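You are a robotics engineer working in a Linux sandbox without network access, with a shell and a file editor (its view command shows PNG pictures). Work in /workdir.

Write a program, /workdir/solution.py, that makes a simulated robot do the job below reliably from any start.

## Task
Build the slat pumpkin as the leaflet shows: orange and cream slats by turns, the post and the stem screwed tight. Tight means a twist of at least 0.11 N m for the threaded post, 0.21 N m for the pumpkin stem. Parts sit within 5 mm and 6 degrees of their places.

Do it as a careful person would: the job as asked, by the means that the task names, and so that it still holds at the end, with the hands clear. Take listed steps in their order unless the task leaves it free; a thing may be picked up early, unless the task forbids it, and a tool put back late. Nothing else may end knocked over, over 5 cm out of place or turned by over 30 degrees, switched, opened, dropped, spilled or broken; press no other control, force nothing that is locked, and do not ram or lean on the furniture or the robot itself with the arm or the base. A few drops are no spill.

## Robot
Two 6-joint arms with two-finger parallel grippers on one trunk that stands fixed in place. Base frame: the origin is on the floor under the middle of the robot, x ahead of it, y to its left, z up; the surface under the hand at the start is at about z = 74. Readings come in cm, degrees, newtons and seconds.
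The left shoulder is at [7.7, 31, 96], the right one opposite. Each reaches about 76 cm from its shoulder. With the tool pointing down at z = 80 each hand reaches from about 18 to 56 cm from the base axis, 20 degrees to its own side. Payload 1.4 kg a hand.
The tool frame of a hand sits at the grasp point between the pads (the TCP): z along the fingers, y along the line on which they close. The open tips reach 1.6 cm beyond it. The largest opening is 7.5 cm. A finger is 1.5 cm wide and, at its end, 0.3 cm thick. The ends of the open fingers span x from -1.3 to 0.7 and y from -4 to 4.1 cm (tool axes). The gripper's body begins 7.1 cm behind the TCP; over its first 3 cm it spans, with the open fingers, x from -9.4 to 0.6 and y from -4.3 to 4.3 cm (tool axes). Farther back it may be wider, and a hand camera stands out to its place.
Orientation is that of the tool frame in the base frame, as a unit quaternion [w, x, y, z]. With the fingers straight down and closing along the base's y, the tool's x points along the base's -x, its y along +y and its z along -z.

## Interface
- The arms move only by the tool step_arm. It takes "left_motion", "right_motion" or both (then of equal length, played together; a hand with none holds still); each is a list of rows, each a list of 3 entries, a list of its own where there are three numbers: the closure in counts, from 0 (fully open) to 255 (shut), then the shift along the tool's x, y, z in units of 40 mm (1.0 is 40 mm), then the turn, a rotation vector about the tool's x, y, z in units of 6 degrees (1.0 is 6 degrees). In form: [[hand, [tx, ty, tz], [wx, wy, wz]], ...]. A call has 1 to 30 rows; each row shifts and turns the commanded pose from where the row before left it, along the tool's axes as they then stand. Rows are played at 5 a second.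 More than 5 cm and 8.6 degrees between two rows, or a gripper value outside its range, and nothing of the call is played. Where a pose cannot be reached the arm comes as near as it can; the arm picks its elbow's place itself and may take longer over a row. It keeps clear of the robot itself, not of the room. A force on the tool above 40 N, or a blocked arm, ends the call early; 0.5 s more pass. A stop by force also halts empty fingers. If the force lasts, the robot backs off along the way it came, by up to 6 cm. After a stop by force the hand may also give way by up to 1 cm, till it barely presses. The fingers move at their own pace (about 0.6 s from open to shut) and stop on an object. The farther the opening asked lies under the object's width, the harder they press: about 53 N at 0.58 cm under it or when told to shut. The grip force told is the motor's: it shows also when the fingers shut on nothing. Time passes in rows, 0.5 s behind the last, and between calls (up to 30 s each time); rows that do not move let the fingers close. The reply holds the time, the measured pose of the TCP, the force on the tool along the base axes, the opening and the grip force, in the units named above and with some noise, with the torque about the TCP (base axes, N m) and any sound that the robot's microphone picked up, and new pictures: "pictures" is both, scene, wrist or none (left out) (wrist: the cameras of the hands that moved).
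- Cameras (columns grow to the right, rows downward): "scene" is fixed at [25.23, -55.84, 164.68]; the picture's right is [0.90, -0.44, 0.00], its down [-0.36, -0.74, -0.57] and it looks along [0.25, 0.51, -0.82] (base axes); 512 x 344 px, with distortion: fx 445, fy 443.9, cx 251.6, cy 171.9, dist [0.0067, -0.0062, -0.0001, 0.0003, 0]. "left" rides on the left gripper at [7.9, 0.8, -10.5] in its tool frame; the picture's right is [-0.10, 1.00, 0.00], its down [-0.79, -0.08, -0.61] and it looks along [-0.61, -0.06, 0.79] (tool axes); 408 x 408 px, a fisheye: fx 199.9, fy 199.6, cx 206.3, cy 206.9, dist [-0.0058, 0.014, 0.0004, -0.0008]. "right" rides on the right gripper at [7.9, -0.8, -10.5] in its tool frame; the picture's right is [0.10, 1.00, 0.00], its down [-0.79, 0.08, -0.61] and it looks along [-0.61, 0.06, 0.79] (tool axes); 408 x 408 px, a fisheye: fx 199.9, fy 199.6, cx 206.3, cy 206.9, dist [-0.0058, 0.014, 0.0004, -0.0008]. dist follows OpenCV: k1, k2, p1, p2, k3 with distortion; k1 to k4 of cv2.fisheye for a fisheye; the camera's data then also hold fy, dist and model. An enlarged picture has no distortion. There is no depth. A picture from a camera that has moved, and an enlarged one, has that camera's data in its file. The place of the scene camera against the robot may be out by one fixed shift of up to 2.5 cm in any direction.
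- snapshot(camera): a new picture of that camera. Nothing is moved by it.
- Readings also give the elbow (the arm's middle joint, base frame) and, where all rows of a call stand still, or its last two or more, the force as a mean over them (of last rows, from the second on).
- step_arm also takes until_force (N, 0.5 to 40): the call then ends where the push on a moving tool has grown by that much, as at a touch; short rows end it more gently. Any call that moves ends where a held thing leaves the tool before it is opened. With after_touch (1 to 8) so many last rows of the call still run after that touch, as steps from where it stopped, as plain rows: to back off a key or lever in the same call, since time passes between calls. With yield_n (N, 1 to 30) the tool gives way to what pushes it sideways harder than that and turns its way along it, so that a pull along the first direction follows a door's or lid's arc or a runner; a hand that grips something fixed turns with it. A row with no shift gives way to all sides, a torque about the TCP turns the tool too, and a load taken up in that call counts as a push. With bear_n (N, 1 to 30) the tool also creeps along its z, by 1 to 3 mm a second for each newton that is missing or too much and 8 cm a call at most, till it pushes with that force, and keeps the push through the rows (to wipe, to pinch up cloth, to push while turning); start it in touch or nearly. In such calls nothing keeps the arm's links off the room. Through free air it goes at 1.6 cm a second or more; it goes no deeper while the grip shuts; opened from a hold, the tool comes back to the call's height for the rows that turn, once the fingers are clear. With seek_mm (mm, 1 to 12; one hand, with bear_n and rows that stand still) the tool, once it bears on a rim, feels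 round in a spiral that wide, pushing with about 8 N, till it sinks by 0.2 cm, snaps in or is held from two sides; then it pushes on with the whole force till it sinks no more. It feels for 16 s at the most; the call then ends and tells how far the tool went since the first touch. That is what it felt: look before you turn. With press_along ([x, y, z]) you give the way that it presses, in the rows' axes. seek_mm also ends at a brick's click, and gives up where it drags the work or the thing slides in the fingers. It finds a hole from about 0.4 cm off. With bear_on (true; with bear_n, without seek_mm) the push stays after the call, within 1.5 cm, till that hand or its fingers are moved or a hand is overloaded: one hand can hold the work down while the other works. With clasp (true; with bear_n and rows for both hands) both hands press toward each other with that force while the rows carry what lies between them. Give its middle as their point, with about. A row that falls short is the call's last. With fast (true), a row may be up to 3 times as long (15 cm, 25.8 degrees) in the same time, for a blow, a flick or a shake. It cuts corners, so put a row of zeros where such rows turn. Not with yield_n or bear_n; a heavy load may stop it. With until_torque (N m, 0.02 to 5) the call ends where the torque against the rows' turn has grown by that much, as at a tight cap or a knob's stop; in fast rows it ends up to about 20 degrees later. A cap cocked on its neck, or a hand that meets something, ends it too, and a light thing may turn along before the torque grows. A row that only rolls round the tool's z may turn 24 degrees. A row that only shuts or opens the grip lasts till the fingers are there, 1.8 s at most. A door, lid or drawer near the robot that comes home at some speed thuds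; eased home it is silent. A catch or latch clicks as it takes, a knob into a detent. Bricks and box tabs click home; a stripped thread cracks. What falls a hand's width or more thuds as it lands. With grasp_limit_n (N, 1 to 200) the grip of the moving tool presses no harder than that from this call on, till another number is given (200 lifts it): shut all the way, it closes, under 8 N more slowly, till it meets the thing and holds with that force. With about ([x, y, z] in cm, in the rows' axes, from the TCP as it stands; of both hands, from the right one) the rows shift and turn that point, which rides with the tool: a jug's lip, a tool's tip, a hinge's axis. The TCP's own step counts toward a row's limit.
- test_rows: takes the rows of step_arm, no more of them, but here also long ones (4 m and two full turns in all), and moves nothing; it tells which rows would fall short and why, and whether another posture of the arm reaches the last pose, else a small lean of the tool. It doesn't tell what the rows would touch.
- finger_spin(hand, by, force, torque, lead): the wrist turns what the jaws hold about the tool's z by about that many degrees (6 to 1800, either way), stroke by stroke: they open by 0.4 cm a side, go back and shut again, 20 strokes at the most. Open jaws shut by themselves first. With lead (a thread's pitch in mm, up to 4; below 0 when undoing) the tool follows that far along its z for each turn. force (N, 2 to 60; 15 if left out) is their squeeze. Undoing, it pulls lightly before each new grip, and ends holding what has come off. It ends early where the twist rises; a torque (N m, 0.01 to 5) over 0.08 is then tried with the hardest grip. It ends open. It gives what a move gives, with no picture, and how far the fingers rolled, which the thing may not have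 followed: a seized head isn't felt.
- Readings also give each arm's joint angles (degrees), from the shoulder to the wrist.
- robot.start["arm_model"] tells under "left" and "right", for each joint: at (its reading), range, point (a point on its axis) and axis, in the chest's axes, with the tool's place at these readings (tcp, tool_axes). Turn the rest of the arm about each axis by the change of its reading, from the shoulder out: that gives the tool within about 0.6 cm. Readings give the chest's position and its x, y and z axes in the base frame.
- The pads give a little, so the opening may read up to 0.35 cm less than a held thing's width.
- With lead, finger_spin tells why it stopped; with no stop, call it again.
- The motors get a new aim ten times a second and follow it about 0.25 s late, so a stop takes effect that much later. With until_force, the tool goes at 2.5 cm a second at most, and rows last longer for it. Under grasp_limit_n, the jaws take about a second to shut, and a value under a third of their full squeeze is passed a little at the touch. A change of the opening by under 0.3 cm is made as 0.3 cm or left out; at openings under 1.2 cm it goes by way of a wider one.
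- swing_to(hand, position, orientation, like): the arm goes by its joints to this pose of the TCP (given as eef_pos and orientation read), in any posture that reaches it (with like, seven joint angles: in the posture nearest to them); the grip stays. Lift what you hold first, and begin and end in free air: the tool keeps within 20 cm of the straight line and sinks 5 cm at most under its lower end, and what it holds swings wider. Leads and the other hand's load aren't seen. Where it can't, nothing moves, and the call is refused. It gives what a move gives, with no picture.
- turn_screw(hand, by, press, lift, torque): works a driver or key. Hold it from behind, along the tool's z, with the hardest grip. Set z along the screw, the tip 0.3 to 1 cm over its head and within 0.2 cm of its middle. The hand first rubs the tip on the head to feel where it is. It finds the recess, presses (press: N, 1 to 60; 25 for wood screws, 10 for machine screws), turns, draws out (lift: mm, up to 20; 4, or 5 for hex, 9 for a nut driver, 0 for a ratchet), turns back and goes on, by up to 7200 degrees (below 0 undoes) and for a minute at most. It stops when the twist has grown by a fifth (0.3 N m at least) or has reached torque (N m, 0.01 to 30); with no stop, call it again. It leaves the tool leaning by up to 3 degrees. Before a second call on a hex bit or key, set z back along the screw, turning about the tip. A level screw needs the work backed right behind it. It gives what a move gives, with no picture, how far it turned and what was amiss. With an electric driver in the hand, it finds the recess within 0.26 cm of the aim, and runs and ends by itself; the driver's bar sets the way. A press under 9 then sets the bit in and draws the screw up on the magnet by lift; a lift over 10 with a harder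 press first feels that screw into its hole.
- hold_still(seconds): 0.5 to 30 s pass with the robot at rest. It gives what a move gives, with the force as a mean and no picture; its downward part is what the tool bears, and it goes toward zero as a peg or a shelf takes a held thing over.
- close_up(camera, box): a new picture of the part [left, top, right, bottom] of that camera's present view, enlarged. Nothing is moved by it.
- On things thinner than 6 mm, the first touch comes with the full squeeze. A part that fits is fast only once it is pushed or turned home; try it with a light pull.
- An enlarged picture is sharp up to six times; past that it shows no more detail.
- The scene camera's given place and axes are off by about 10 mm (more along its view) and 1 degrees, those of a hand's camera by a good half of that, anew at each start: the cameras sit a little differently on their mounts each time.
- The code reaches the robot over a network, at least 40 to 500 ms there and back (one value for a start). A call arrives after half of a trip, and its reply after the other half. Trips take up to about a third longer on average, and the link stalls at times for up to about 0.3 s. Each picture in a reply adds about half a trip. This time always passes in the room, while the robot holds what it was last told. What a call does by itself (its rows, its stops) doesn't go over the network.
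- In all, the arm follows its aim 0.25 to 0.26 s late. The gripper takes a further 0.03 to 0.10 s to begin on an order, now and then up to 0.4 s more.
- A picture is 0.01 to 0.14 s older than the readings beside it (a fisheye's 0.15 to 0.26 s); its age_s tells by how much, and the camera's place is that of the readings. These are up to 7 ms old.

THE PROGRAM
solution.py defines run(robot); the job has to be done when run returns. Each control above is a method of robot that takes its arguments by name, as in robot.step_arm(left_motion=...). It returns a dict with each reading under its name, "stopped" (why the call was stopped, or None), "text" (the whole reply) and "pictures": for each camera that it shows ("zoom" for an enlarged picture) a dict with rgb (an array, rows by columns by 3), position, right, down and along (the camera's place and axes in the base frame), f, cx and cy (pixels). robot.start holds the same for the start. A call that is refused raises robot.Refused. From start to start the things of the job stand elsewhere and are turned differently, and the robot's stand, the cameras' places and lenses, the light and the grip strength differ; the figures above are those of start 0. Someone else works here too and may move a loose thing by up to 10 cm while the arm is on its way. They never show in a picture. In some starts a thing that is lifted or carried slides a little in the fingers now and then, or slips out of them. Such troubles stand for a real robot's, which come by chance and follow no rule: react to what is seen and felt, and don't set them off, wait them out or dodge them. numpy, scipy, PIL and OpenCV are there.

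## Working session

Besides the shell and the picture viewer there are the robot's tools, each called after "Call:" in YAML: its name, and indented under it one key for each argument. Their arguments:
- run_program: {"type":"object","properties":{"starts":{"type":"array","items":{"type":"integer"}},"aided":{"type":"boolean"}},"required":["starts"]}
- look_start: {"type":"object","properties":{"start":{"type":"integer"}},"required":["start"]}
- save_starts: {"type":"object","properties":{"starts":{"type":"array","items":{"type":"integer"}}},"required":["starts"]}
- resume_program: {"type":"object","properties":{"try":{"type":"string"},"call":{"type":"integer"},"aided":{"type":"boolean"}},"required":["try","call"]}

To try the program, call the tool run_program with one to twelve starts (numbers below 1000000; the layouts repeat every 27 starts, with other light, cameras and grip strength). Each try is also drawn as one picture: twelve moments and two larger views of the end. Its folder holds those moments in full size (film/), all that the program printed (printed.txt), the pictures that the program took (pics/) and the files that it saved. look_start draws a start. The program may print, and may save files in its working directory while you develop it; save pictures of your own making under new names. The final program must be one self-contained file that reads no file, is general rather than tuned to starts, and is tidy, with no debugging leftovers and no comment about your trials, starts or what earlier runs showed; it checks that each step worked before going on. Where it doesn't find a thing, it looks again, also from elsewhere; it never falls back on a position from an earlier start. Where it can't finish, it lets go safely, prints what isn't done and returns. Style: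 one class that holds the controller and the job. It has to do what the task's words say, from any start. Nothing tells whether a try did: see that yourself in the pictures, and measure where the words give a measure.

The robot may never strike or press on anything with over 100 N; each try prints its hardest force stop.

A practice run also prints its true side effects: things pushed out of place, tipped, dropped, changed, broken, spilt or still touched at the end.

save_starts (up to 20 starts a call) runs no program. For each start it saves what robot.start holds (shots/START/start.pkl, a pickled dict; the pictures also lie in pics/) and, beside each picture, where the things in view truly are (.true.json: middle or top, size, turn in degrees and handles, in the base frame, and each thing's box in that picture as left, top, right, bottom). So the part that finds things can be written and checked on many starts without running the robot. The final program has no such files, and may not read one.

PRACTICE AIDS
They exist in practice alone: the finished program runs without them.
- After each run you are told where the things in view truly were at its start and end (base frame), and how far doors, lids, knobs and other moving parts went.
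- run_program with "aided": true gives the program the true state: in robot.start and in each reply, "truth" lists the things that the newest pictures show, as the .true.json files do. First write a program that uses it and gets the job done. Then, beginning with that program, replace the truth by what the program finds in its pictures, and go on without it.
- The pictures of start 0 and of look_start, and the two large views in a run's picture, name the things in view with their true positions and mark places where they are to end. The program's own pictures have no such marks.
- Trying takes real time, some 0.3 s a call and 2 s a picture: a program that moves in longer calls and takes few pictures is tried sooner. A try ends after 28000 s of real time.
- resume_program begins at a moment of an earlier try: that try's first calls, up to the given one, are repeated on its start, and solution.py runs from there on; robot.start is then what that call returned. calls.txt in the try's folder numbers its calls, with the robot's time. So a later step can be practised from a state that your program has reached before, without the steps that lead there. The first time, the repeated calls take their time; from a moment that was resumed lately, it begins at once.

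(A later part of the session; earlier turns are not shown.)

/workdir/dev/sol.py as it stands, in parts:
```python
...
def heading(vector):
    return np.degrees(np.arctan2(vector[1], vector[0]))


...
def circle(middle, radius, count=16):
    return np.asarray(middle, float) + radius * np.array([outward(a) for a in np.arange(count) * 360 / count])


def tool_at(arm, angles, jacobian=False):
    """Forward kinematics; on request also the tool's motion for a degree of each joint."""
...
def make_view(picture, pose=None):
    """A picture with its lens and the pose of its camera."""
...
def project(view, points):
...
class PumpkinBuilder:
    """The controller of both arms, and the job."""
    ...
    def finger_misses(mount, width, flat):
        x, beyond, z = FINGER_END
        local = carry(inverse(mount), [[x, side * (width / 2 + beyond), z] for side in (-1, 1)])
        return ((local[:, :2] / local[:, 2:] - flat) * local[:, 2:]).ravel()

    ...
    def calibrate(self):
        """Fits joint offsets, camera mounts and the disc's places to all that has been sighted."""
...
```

```bash
cd /workdir/dev; cat > off.py <<'E'
import sys,glob,pickle
from sol import *
from PIL import Image
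np.set_printoptions(precision=2, suppress=True, linewidth=170)
def rundir(r): return glob.glob(f'/workdir/runs/{r}*')[0]
def state(r,tag):
    b=PumpkinBuilder.__new__(PumpkinBuilder); b.__dict__.update(pickle.load(open(f'{rundir(r)}/state_{tag}.pkl','rb'))); return b
def log(r): return pickle.load(open(f'{rundir(r)}/log.pkl','rb'))
def pic(e):
    c,p=list(e['pics'].items())[0]; p=dict(p,rgb=cv2.imdecode(np.frombuffer(p['rgb'],np.uint8),1)); cam=e['kw'].get('camera',c)
    return make_view(p,e['arms'][cam]['camera'] if cam!='scene' else None)
def mont(ims,out='/workdir/m1.png',cols=4,labels=None,scale=1):
    sys.path.insert(0,'/workdir'); from mont import mont as m
    m([np.clip(i,0,255).astype(np.uint8) for i in ims],out,cols,scale,[str(l) for l in labels] if labels is not None else None)
def sheet(r,ns=None,out='/workdir/m1.png',cols=4,scale=1):
    L=[e for e in log(r) if e['pics'] and (ns is None or e['n'] in ns)]
    mont([pic(e).rgb for e in L],out,cols,[e['n'] for e in L],scale)
def draw(im,view,pts,col=(0,255,0),k=1):
    for u in project(view,pts): cv2.circle(im,(int(round((u[0]+.5)*k-.5)),int(round((u[1]+.5)*k-.5))),0 if k==1 else 1,col,-1)
    return im
E
python3 - <<'E'
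from off import *
b=state('007','cal')
for s in b.sightings:
    a=s.arm; T=tool_at(a,s.angles+a.offsets)@a.mount@s.seen; T0=tool_at(a,s.angles)@a.drawn_mount@s.seen
    print(a.name,s.stay,T[:3,3],np.degrees(T[:2,2]),round(heading(T[:3,0])%36,1),'raw',T0[:3,3],np.degrees(T0[:2,2]),round(heading(T0[:3,0])%36,1),s.noise)
for a in (b.left,b.right): print(b.finger_misses(a.mount,*a.finger_sights[0]),b.finger_misses(a.drawn_mount,*a.finger_sights[0]))
for i in range(3): m=b.calibrate(); print((m**2).sum(),b.disc[:3,3],b.left.errors,b.right.errors)
sheet('007',[2,5,8,10,22,28,60,62,66,68,80,81,82,83,84,85])
E
```

```text
left 0 [48.11  5.66 76.32] [ 0.02 -0.29] 11.5 raw [46.15  3.45 76.85] [ 0.61 -0.82] 7.2 [0.05 0.05 0.08 0.16 0.15 0.09]
left 0 [48.08  5.55 76.28] [ 0.05 -0.18] 11.5 raw [46.23  3.29 76.97] [ 0.64 -0.7 ] 7.2 [0.05 0.05 0.08 0.16 0.16 0.09]
left 1 [33.17  2.07 76.44] [0.11 0.  ] 22.3 raw [31.25  0.89 77.01] [ 0.51 -0.7 ] 18.0 [0.05 0.05 0.08 0.15 0.15 0.09]
left 1 [33.22  2.05 76.44] [0.17 0.35] 22.2 raw [31.07  0.17 77.11] [ 0.57 -0.11] 17.9 [0.05 0.05 0.08 0.19 0.19 0.09]
left 1 [33.26  2.07 76.41] [0.08 0.38] 22.0 raw [30.47  0.15 77.16] [0.47 0.22] 17.8 [0.05 0.05 0.08 0.18 0.18 0.09]
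left 1 [33.23  2.29 76.36] [0.19 0.06] 22.2 raw [30.96  0.46 76.97] [ 0.55 -0.26] 18.0 [0.05 0.05 0.08 0.16 0.16 0.09]
left 1 [33.28  2.1  76.43] [-0.21  0.41] 22.2 raw [31.63  0.73 77.17] [ 0.45 -0.11] 17.9 [0.05 0.05 0.08 0.21 0.2  0.09]
left 1 [33.23  2.12 76.44] [-0.01  0.08] 22.1 raw [31.24  1.41 77.18] [ 0.8  -0.46] 17.9 [0.05 0.05 0.08 0.17 0.17 0.09]
left 1 [33.27  2.09 76.44] [-0.02  0.14] 22.0 raw [30.86  1.56 77.21] [ 0.86 -0.19] 17.7 [0.05 0.05 0.08 0.17 0.17 0.09]
right 1 [33.19  2.04 76.41] [0.2  0.03] 22.1 raw [31.2  -5.16 77.22] [3.4  7.92] 18.1 [0.05 0.05 0.08 0.19 0.19 0.09]
right 1 [33.27  2.16 76.45] [-0.01 -0.11] 22.1 raw [32.08 -4.68 77.29] [3.17 7.14] 18.5 [0.05 0.05 0.08 0.2  0.2  0.09]
right 1 [33.22  2.13 76.39] [-0.03 -0.14] 22.2 raw [30.15 -3.71 77.67] [4.07 7.82] 18.3 [0.05 0.05 0.08 0.2  0.2  0.09]
right 1 [33.22  2.03 76.31] [0.04 0.31] 22.2 raw [29.98 -3.32 76.63] [4.2  7.69] 18.2 [0.05 0.05 0.08 0.18 0.17 0.09]
right 1 [33.28  2.16 76.47] [-0.1   0.02] 22.2 raw [30.67 -2.8  77.19] [3.76 7.1 ] 18.7 [0.05 0.05 0.08 0.19 0.19 0.1 ]
[-0.01 -0.    0.   -0.  ] [-0.44 -0.85 -0.44 -0.88]
[-0.   -0.    0.01 -0.  ] [ 0.23  0.14 -0.85  0.15]
116.53986271073843 [33.24  2.1  76.4 ] [-3.76  0.84 -1.07 -0.38  0.28  0.37 -0.44 -0.91  0.02 -0.19  0.03 -0.18] [ 1.43  0.52 -1.8  -6.6  -2.05 -2.06 -0.34 -0.25  1.7  -0.8   0.21  0.6 ]
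116.53984775870234 [33.24  2.1  76.4 ] [-3.76  0.84 -1.07 -0.38  0.28  0.37 -0.44 -0.91  0.02 -0.19  0.03 -0.18] [ 1.43  0.52 -1.8  -6.6  -2.05 -2.06 -0.34 -0.25  1.7  -0.8   0.21  0.6 ]
116.53984468549828 [33.24  2.1  76.4 ] [-3.76  0.84 -1.07 -0.38  0.28  0.37 -0.44 -0.91  0.02 -0.19  0.03 -0.18] [ 1.43  0.52 -1.8  -6.6  -2.05 -2.06 -0.34 -0.25  1.7  -0.8   0.21  0.6 ]
```

View /workdir/m1.png

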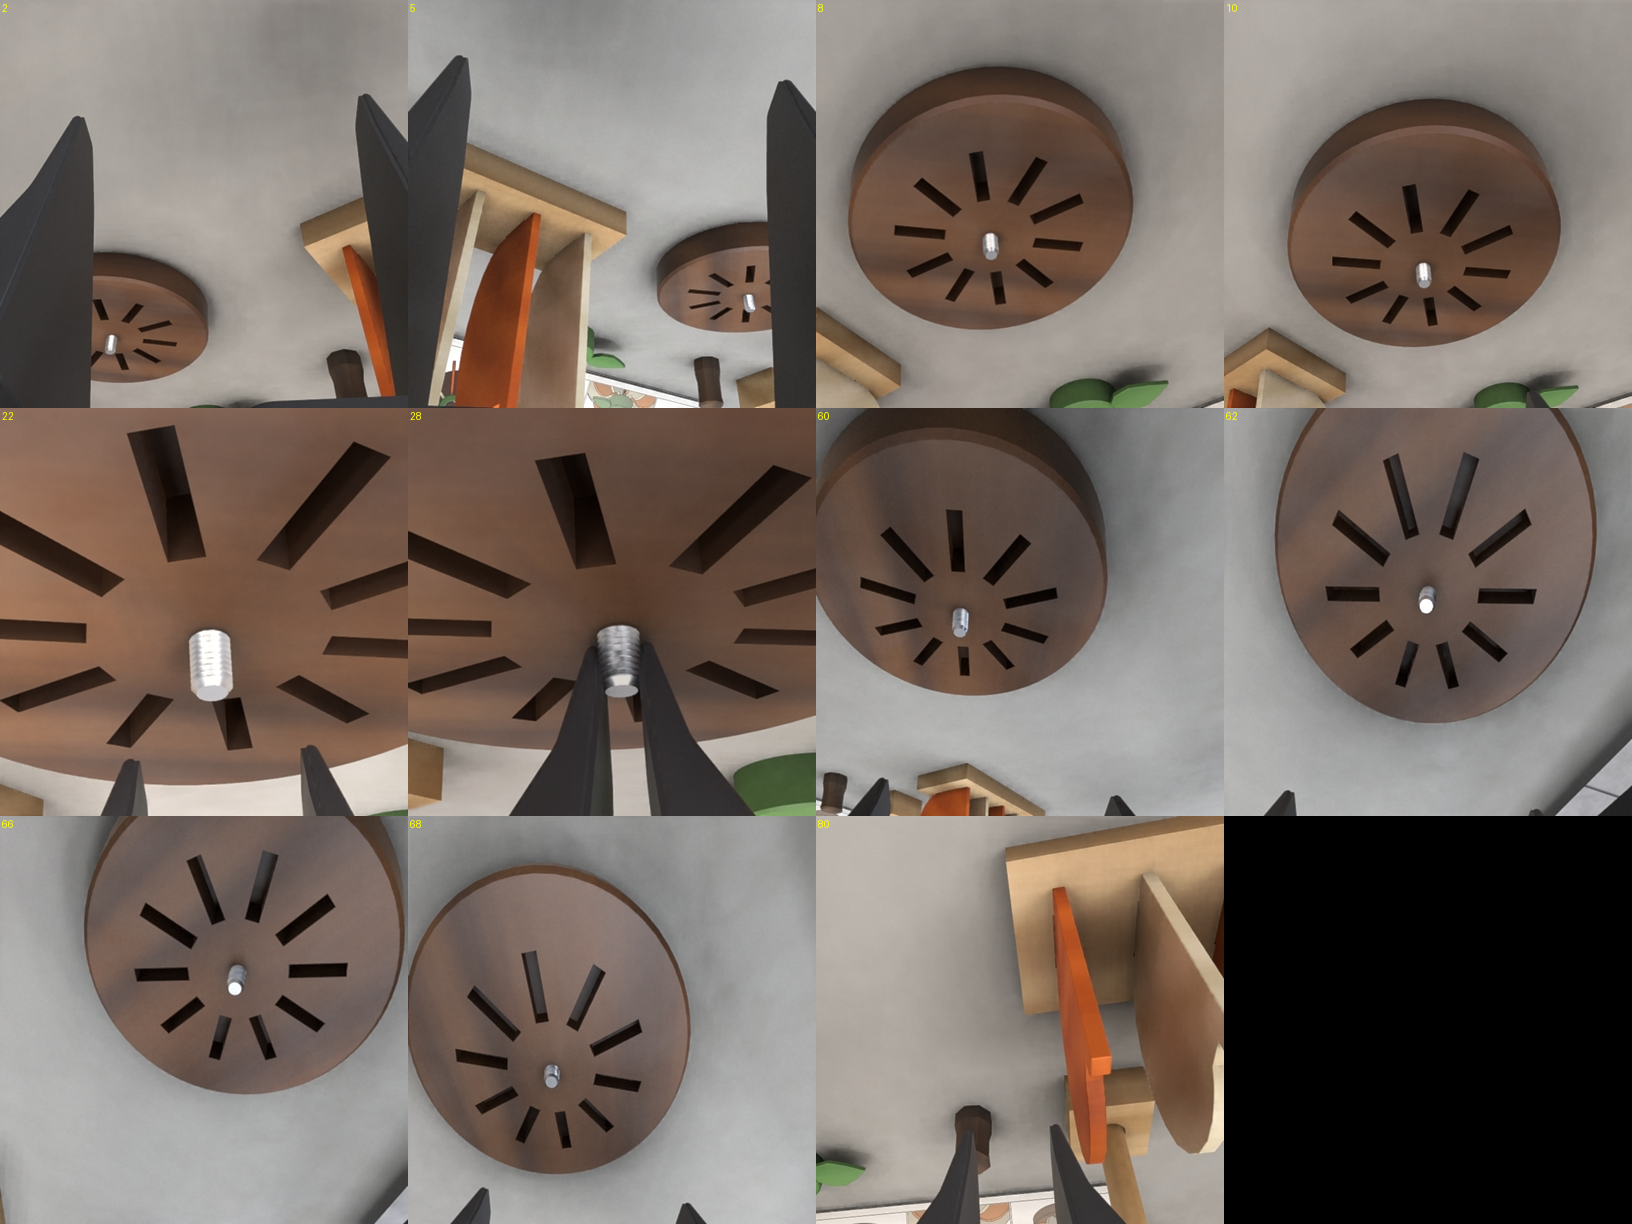

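```bash
cd /workdir; ls; ls dev runs; cat dev/a_head.py
```

```text
__pycache__
dev
m1.png
m2.png
mont.py
pics
runs
shots
solution.py
start0
dev:
005_start24.pkl
005_start6.pkl
a_head.py
b_core.py
base.py
e1.py
e2.py
e3.py
e4.py
mk.sh
off.py
sol.py
t1.py
t2.py
t3.py
t4.py
t5.py
t6.py
vis.py
z_dev.py

runs:
003_start15
003_start18
004_start26
005_start24
005_start6
006_start24
006_start6
007_start26
"""Builds the slat pumpkin: disc, post, five orange slats, five cream slats, leaf cap, stem.

Lengths are in cm and angles in degrees. Poses are 4 x 4 matrices in the base frame.
"""
from types import SimpleNamespace

import cv2
import numpy as np
from scipy.optimize import least_squares
from scipy.spatial.transform import Rotation

# The arms.
JOINTS = [0, 1, 3, 4, 5, 6]                                 # the real ones among the seven readings
FRICTION = np.array([0.27, 0.8, 0.65, 0.65, 0.66, 0.45])    # how far a moving joint trails its aim
SLACK = np.array([0.16, 0.07, 0.02, 0.02, 0.06, 0.05])      # how far a link trails its motor
FINGER_END = (0.68, 0.16, 1.58)                             # tool x, y beyond the pad, z
CAMERA_PLACE = (7.92, 0.75, -10.46)                         # on the left hand; the right is mirrored
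UP = np.array([0.0, 0.0, 1.0])

# The kit.
TABLE = 74.0
DISC_TOP = 76.4
DISC_RADIUS = 7.4
SLOT_INNER, SLOT_OUTER, SLOT_WIDTH = 2.38, 5.02, 0.64
WORK_SPOT = np.array([30.0, 0.0, DISC_TOP])


class Trouble(Exception):
    """A step that could not be done."""


def turn(vector):
    """The rotation matrix of a rotation vector."""
    return cv2.Rodrigues(np.radians(np.asarray(vector, float)))[0]


def turn_vector(rotation):
    return np.degrees(Rotation.from_matrix(rotation[:3, :3]).as_rotvec())


def frame(place=(0, 0, 0), rotation=None):
    pose = np.eye(4)
    pose[:3, 3] = place
    if rotation is not None:
        pose[:3, :3] = rotation
    return pose


def upright(place, yaw=0.0):
    return frame(place, turn([0, 0, yaw]))


def tool_pose(place, yaw, pitch):
    """Fingers down, leaning forward by pitch, with the camera looking along the heading yaw."""
    return frame(place, turn([0, 0, yaw]) @ turn([0, -pitch, 0]) @ np.diag([-1.0, 1.0, -1.0]))


def inverse(pose):
    return frame(-pose[:3, :3].T @ pose[:3, 3], pose[:3, :3].T)


def carry(pose, points):
    return np.asarray(points, float) @ pose[:3, :3].T + pose[:3, 3]


def shifted(pose, shift):
    return frame(pose[:3, 3] + shift, pose[:3, :3])


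def turned(pose, vector, pivot):
    """The pose turned about a point; both are given in the base frame."""
    rotation = turn(vector)
    return frame(pivot + rotation @ (pose[:3, 3] - pivot), rotation @ pose[:3, :3])


def nudged(pose, step):
    """The pose after a small shift and turn along its own axes."""
    return pose @ frame(step[:3], turn(step[3:]))


def gap(pose, goal):
    """The shift and the turn that lead from one pose to another, along the base axes."""
    return np.r_[goal[:3, 3] - pose[:3, 3], turn_vector(goal[:3, :3] @ pose[:3, :3].T)]


def heading(vector):
    return np.degrees(np.arctan2(vector[1], vector[0]))


def outward(yaw):
    return np.array([np.cos(np.radians(yaw)), np.sin(np.radians(yaw)), 0.0])


def wrap(angle, period=360.0):
    return (angle + period / 2) % period - period / 2


def length(vector):
    return float(np.linalg.norm(vector))


def circle(middle, radius, count=16):
    return np.asarray(middle, float) + radius * np.array([outward(a) for a in np.arange(count) * 360 / count])


def tool_at(arm, angles, jacobian=False):
    """Forward kinematics; on request also the tool's motion for a degree of each joint."""
    rotation, shift, axes, points = np.eye(3), np.zeros(3), [], []
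    for axis, point, change in zip(arm.axes, arm.points, angles - arm.rest):
        axes.append(rotation @ axis)
        points.append(rotation @ point + shift)
        rotation = rotation @ turn(axis * change)
        shift = points[-1] - rotation @ point
    pose = frame(shift, rotation) @ arm.rest_pose
    if not jacobian:
        return pose
    axes = np.array(axes)
    return pose, np.vstack([np.radians(np.cross(axes, pose[:3, 3] - np.array(points))).T, axes.T])


def angles_for(arm, goal, near):
    """Inverse kinematics; None where the pose is out of the arm's reach."""
    angles = np.array(near, float)
    for _ in range(40):
        pose, jacobian = tool_at(arm, angles, True)
        miss = gap(pose, goal)
        if np.abs(miss).max() < 1e-3:
            return angles
        step = np.linalg.solve(jacobian.T @ jacobian + 1e-4 * np.eye(6), jacobian.T @ miss)
        angles += step * min(1.0, 20 / np.abs(step).max())
        angles[2] = max(angles[2], 14.0)
    return None


def droop(arm, angles):
    """How far the hand's weight bends the two wrist joints past their motors."""
    pose, jacobian = tool_at(arm, angles, True)
    lever = pose[:3, :3] @ [-3.9, 0.0, -12.0]
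    sinking = -(np.degrees(jacobian[2]) + np.cross(jacobian[3:].T, lever)[:, 2])
    torque = 0.12 * sinking
    return np.array([0, 0, 0, 0.43, 0, 0]) * torque + np.array([0, 0, 0, 0.25, 0.16, 0]) * np.tanh(torque / 0.1)


def make_view(picture, pose=None):
    """A picture with its lens and the pose of its camera."""
    if pose is None:
        axes = np.array([picture['right'], picture['down'], picture['along']], float).T
        pose = frame(picture['position'], Rotation.from_matrix(axes).as_matrix())
    return SimpleNamespace(
        rgb=np.asarray(picture['rgb'], np.float32), pose=pose, model=picture.get('model'),
        focal=np.array([picture['f'], picture.get('fy', picture['f'])], float),
        centre=np.array([picture['cx'], picture['cy']], float),
        bend=np.array(picture.get('dist', [0, 0, 0, 0]), float))


def project(view, points):
    local = (np.asarray(points, float) - view.pose[:3, 3]) @ view.pose[:3, :3]
    k = view.bend
    if view.model == 'fisheye':
        aside = np.hypot(local[..., :1], local[..., 1:2]) + 1e-9
        angle = np.arctan2(aside, local[..., 2:])
        a = angle ** 2
        flat = local[..., :2] / aside * angle * (1 + a * (k[0] + a * (k[1] + a * (k[2] + a * k[3]))))
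    else:
        flat = local[..., :2] / np.maximum(local[..., 2:], 1e-3)
        a = np.minimum((flat ** 2).sum(-1, keepdims=True), 2.0)
        flat = flat * (1 + a * (k[0] + a * k[1]))
    return flat * view.focal + view.centre


def in_picture(view, pixels, margin=2):
    height, width = view.rgb.shape[:2]
    inside = ((pixels >= margin) & (pixels <= [width - 1 - margin, height - 1 - margin])).all(-1)
    if view.model == 'fisheye':
        inside &= np.linalg.norm(pixels - view.centre, axis=-1) < 1.08 * view.focal[0]
    return inside


def sample(image, pixels):
    flat = pixels.reshape(-1, 2).astype(np.float32)
    padded = np.vstack([flat, np.zeros((-len(flat) % 1024, 2), np.float32)]).reshape(-1, 1024, 2)
    values = cv2.remap(image, padded[..., 0], padded[..., 1], cv2.INTER_LINEAR, borderMode=cv2.BORDER_REPLICATE)
    return values.reshape((-1,) + image.shape[2:])[:len(flat)].reshape(pixels.shape[:-1] + image.shape[2:])


def level_grid(middle, half, step):
    """A square of points on a level plane, x along the rows and y along the columns."""
    marks = np.arange(-round(half / step), round(half / step) + 1) * step
    x, y = np.meshgrid(marks, marks, indexing='ij')
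    return np.asarray(middle, float) + np.stack([x, y, 0 * x], -1)


def slot_pattern(yaw, step, scale):
    grid = level_grid([0, 0, 0], 6.0, step) / scale
    radius = np.hypot(grid[..., 0], grid[..., 1])
    off = np.radians(wrap(np.degrees(np.arctan2(grid[..., 1], grid[..., 0])) - yaw, 36))
    along, across = radius * np.cos(off), np.abs(radius * np.sin(off))
    slots = (along > SLOT_INNER) & (along < SLOT_OUTER) & (across < SLOT_WIDTH / 2 + 0.03)
    slots = cv2.GaussianBlur(slots.astype(np.float32), (0, 0), 0.12 / step)
    face = (radius > 1.2) & (radius < 5.9)
    return ((slots - slots[face].mean()) * face).astype(np.float32)


def find_slots(view, middle, half, step=0.12):
    """Searches a level square for the disc's ten dark slots. Gives a score and the disc's pose."""
    grid = level_grid(middle, half + 6.0, step)
    pixels = project(view, grid)
    grey = sample(view.rgb.mean(-1), pixels)
    kernel = cv2.getStructuringElement(cv2.MORPH_ELLIPSE, (int(1.4 / step) | 1,) * 2)
    dark = np.clip(1 - (grey + 3) / (cv2.morphologyEx(grey, cv2.MORPH_CLOSE, kernel) + 3), 0, 0.6)
    dark = (dark * in_picture(view, pixels)).astype(np.float32)
    best, eye = (-1.0, None), view.pose[:3, 3]
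    for scale in (0.93, 1.0, 1.07):
        for yaw in np.arange(0.0, 36.0, 3.0):
            pattern = slot_pattern(yaw, step, scale)
            match = cv2.matchTemplate(dark, pattern, cv2.TM_CCORR) / np.maximum(pattern, 0).sum()
            row, column = np.unravel_index(match.argmax(), match.shape)
            if match[row, column] > best[0]:
                place = grid[row + len(pattern) // 2, column + len(pattern) // 2]
                best = float(match[row, column]), upright(eye + (place - eye) / scale, yaw)
    return best


def slot_edges(slots):
    """Points on the rims of these slots, each with the way out of the slot and the way along the rim."""
    points, normals = [], []
    for slot in slots:
        rotation = turn([0, 0, 36 * slot])
        for along in np.linspace(SLOT_INNER + 0.25, SLOT_OUTER - 0.25, 7):
            for side in (1, -1):
                points.append(rotation @ [along, side * SLOT_WIDTH / 2, 0])
                normals.append(rotation @ [0, side, 0])
        for across in (-0.13, 0.0, 0.13):
            for along, side in ((SLOT_INNER, -1), (SLOT_OUTER, 1)):
                points.append(rotation @ [along, across, 0])
                normals.append(rotation @ [side, 0, 0])
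    return np.array(points), np.array(normals), np.cross(normals, UP)


def trace_edges(view, image, points, normals, tangents, reach):
    """Finds the nearest step in the image beside each point of an outline.

    A grey image has to grow brighter along the normal; in a colour image any step counts.
    Gives the pixels found, the outline's normals in the picture and the steps' heights.
    """
    pixels = project(view, points)
    along = project(view, points + 0.01 * tangents) - pixels
    along /= np.linalg.norm(along, axis=1, keepdims=True) + 1e-12
    across = np.c_[-along[:, 1], along[:, 0]]
    across *= np.where(((project(view, points + 0.01 * normals) - pixels) * across).sum(1) < 0, -1, 1)[:, None]
    marks = np.arange(-reach - 1, reach + 1.01, 0.5)
    spots = (pixels[:, None, None] + marks[None, :, None, None] * across[:, None, None]
             + np.array([-1.0, 0.0, 1.0])[None, None, :, None] * along[:, None, None])
    profile = sample(image, spots).mean(2)
    steps = profile[:, 2:] - profile[:, :-2]
    if steps.ndim == 3:
        steps = np.linalg.norm(steps, axis=2)
    marks = marks[1:-1]
    peak = np.clip((steps * np.exp(-0.5 * (marks / (1.2 * reach)) ** 2)).argmax(1), 1, len(marks) - 2)
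    before, height, after = (steps[np.arange(len(peak)), peak + k] for k in (-1, 0, 1))
    offset = marks[peak] + 0.5 * np.clip(0.5 * (before - after) / np.minimum(before - 2 * height + after, -1e-6), -1, 1)
    return pixels + offset[:, None] * across, across, np.maximum(height, 0) * in_picture(view, pixels, 4)


def fit_outline(view, image, outline, guess, spread, reaches):
    """Fits a thing's pose to the edges in a picture.

    outline(pose) gives points, normals and tangents in the thing's frame. spread tells how far
    the pose may be from the guess, as a shift along and a turn about the thing's own axes.
    Gives the pose, the share of points that lie on an edge and the pose's information matrix.
    """
    spread = np.asarray(spread, float)
    change, share, information = np.zeros(6), 0.0, np.zeros((6, 6))
    for reach in reaches:
        pose = nudged(guess, change)
        points, normals, tangents = outline(pose)
        if len(points) < 6:
            return pose, 0.0, information
        placed = carry(pose, points)
        scale = view.focal[0] / np.median(np.linalg.norm(placed - view.pose[:3, 3], axis=1))
        reach = max(2, round(reach * scale))
        found, across, height = trace_edges(
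            view, image, placed, normals @ pose[:3, :3].T, tangents @ pose[:3, :3].T, reach)
        seen = in_picture(view, found, 4)
        if seen.sum() < 6:
            return pose, 0.0, information
        trust = np.clip(height / (np.percentile(height[seen], 60) + 1e-6), 0, 1) ** 2

        def misses(step):
            return ((project(view, carry(nudged(guess, step), points)) - found) * across).sum(1)

        for _ in range(4):
            miss = misses(change)
            jacobian = np.array([(misses(change + 1e-3 * e) - miss) / 1e-3 for e in np.eye(6)]).T
            weight = trust / (1 + (miss / max(0.5, reach / 4)) ** 2)
            information = jacobian.T @ (jacobian * weight[:, None])
            change = change - np.linalg.solve(information + np.diag(spread ** -2),
                                              jacobian.T @ (weight * miss) + change / spread ** 2)
        share = float(((np.abs(misses(change)) < 1.0) & (trust > 0.05))[seen].mean() * min(1, 2 * seen.mean()))
    return nudged(guess, change), share, information


def finger_ends(view):
    """The pixels of the two open fingers' ends in an enlarged picture, or None."""
    grey = cv2.GaussianBlur(view.rgb.mean(-1), (0, 0), 0.8)[:200]
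    grey = cv2.resize(grey, None, fx=4, fy=4, interpolation=cv2.INTER_CUBIC)
    ends = []
    for start in (0, grey.shape[1] // 2):
        half = grey[:, start:start + grey.shape[1] // 2]
        finger, ground = np.percentile(half[-80:], 5), np.median(half[:half.shape[0] // 2])
        if ground < 1.25 * finger:
            return None
        _, labels, stats, _ = cv2.connectedComponentsWithStats((half < (finger + ground) / 2).astype(np.uint8))
        rows, columns = np.nonzero(labels == 1 + stats[1:, cv2.CC_STAT_AREA].argmax())
        end = rows < rows.min() + 12
        if rows.min() == 0 or np.ptp(columns[end]) > 80:
            return None
        ends.append([(start + columns[end].mean() + 0.5) / 4 - 0.5, (rows.min() + 0.5) / 4 - 0.5])
    return np.array(ends)
```

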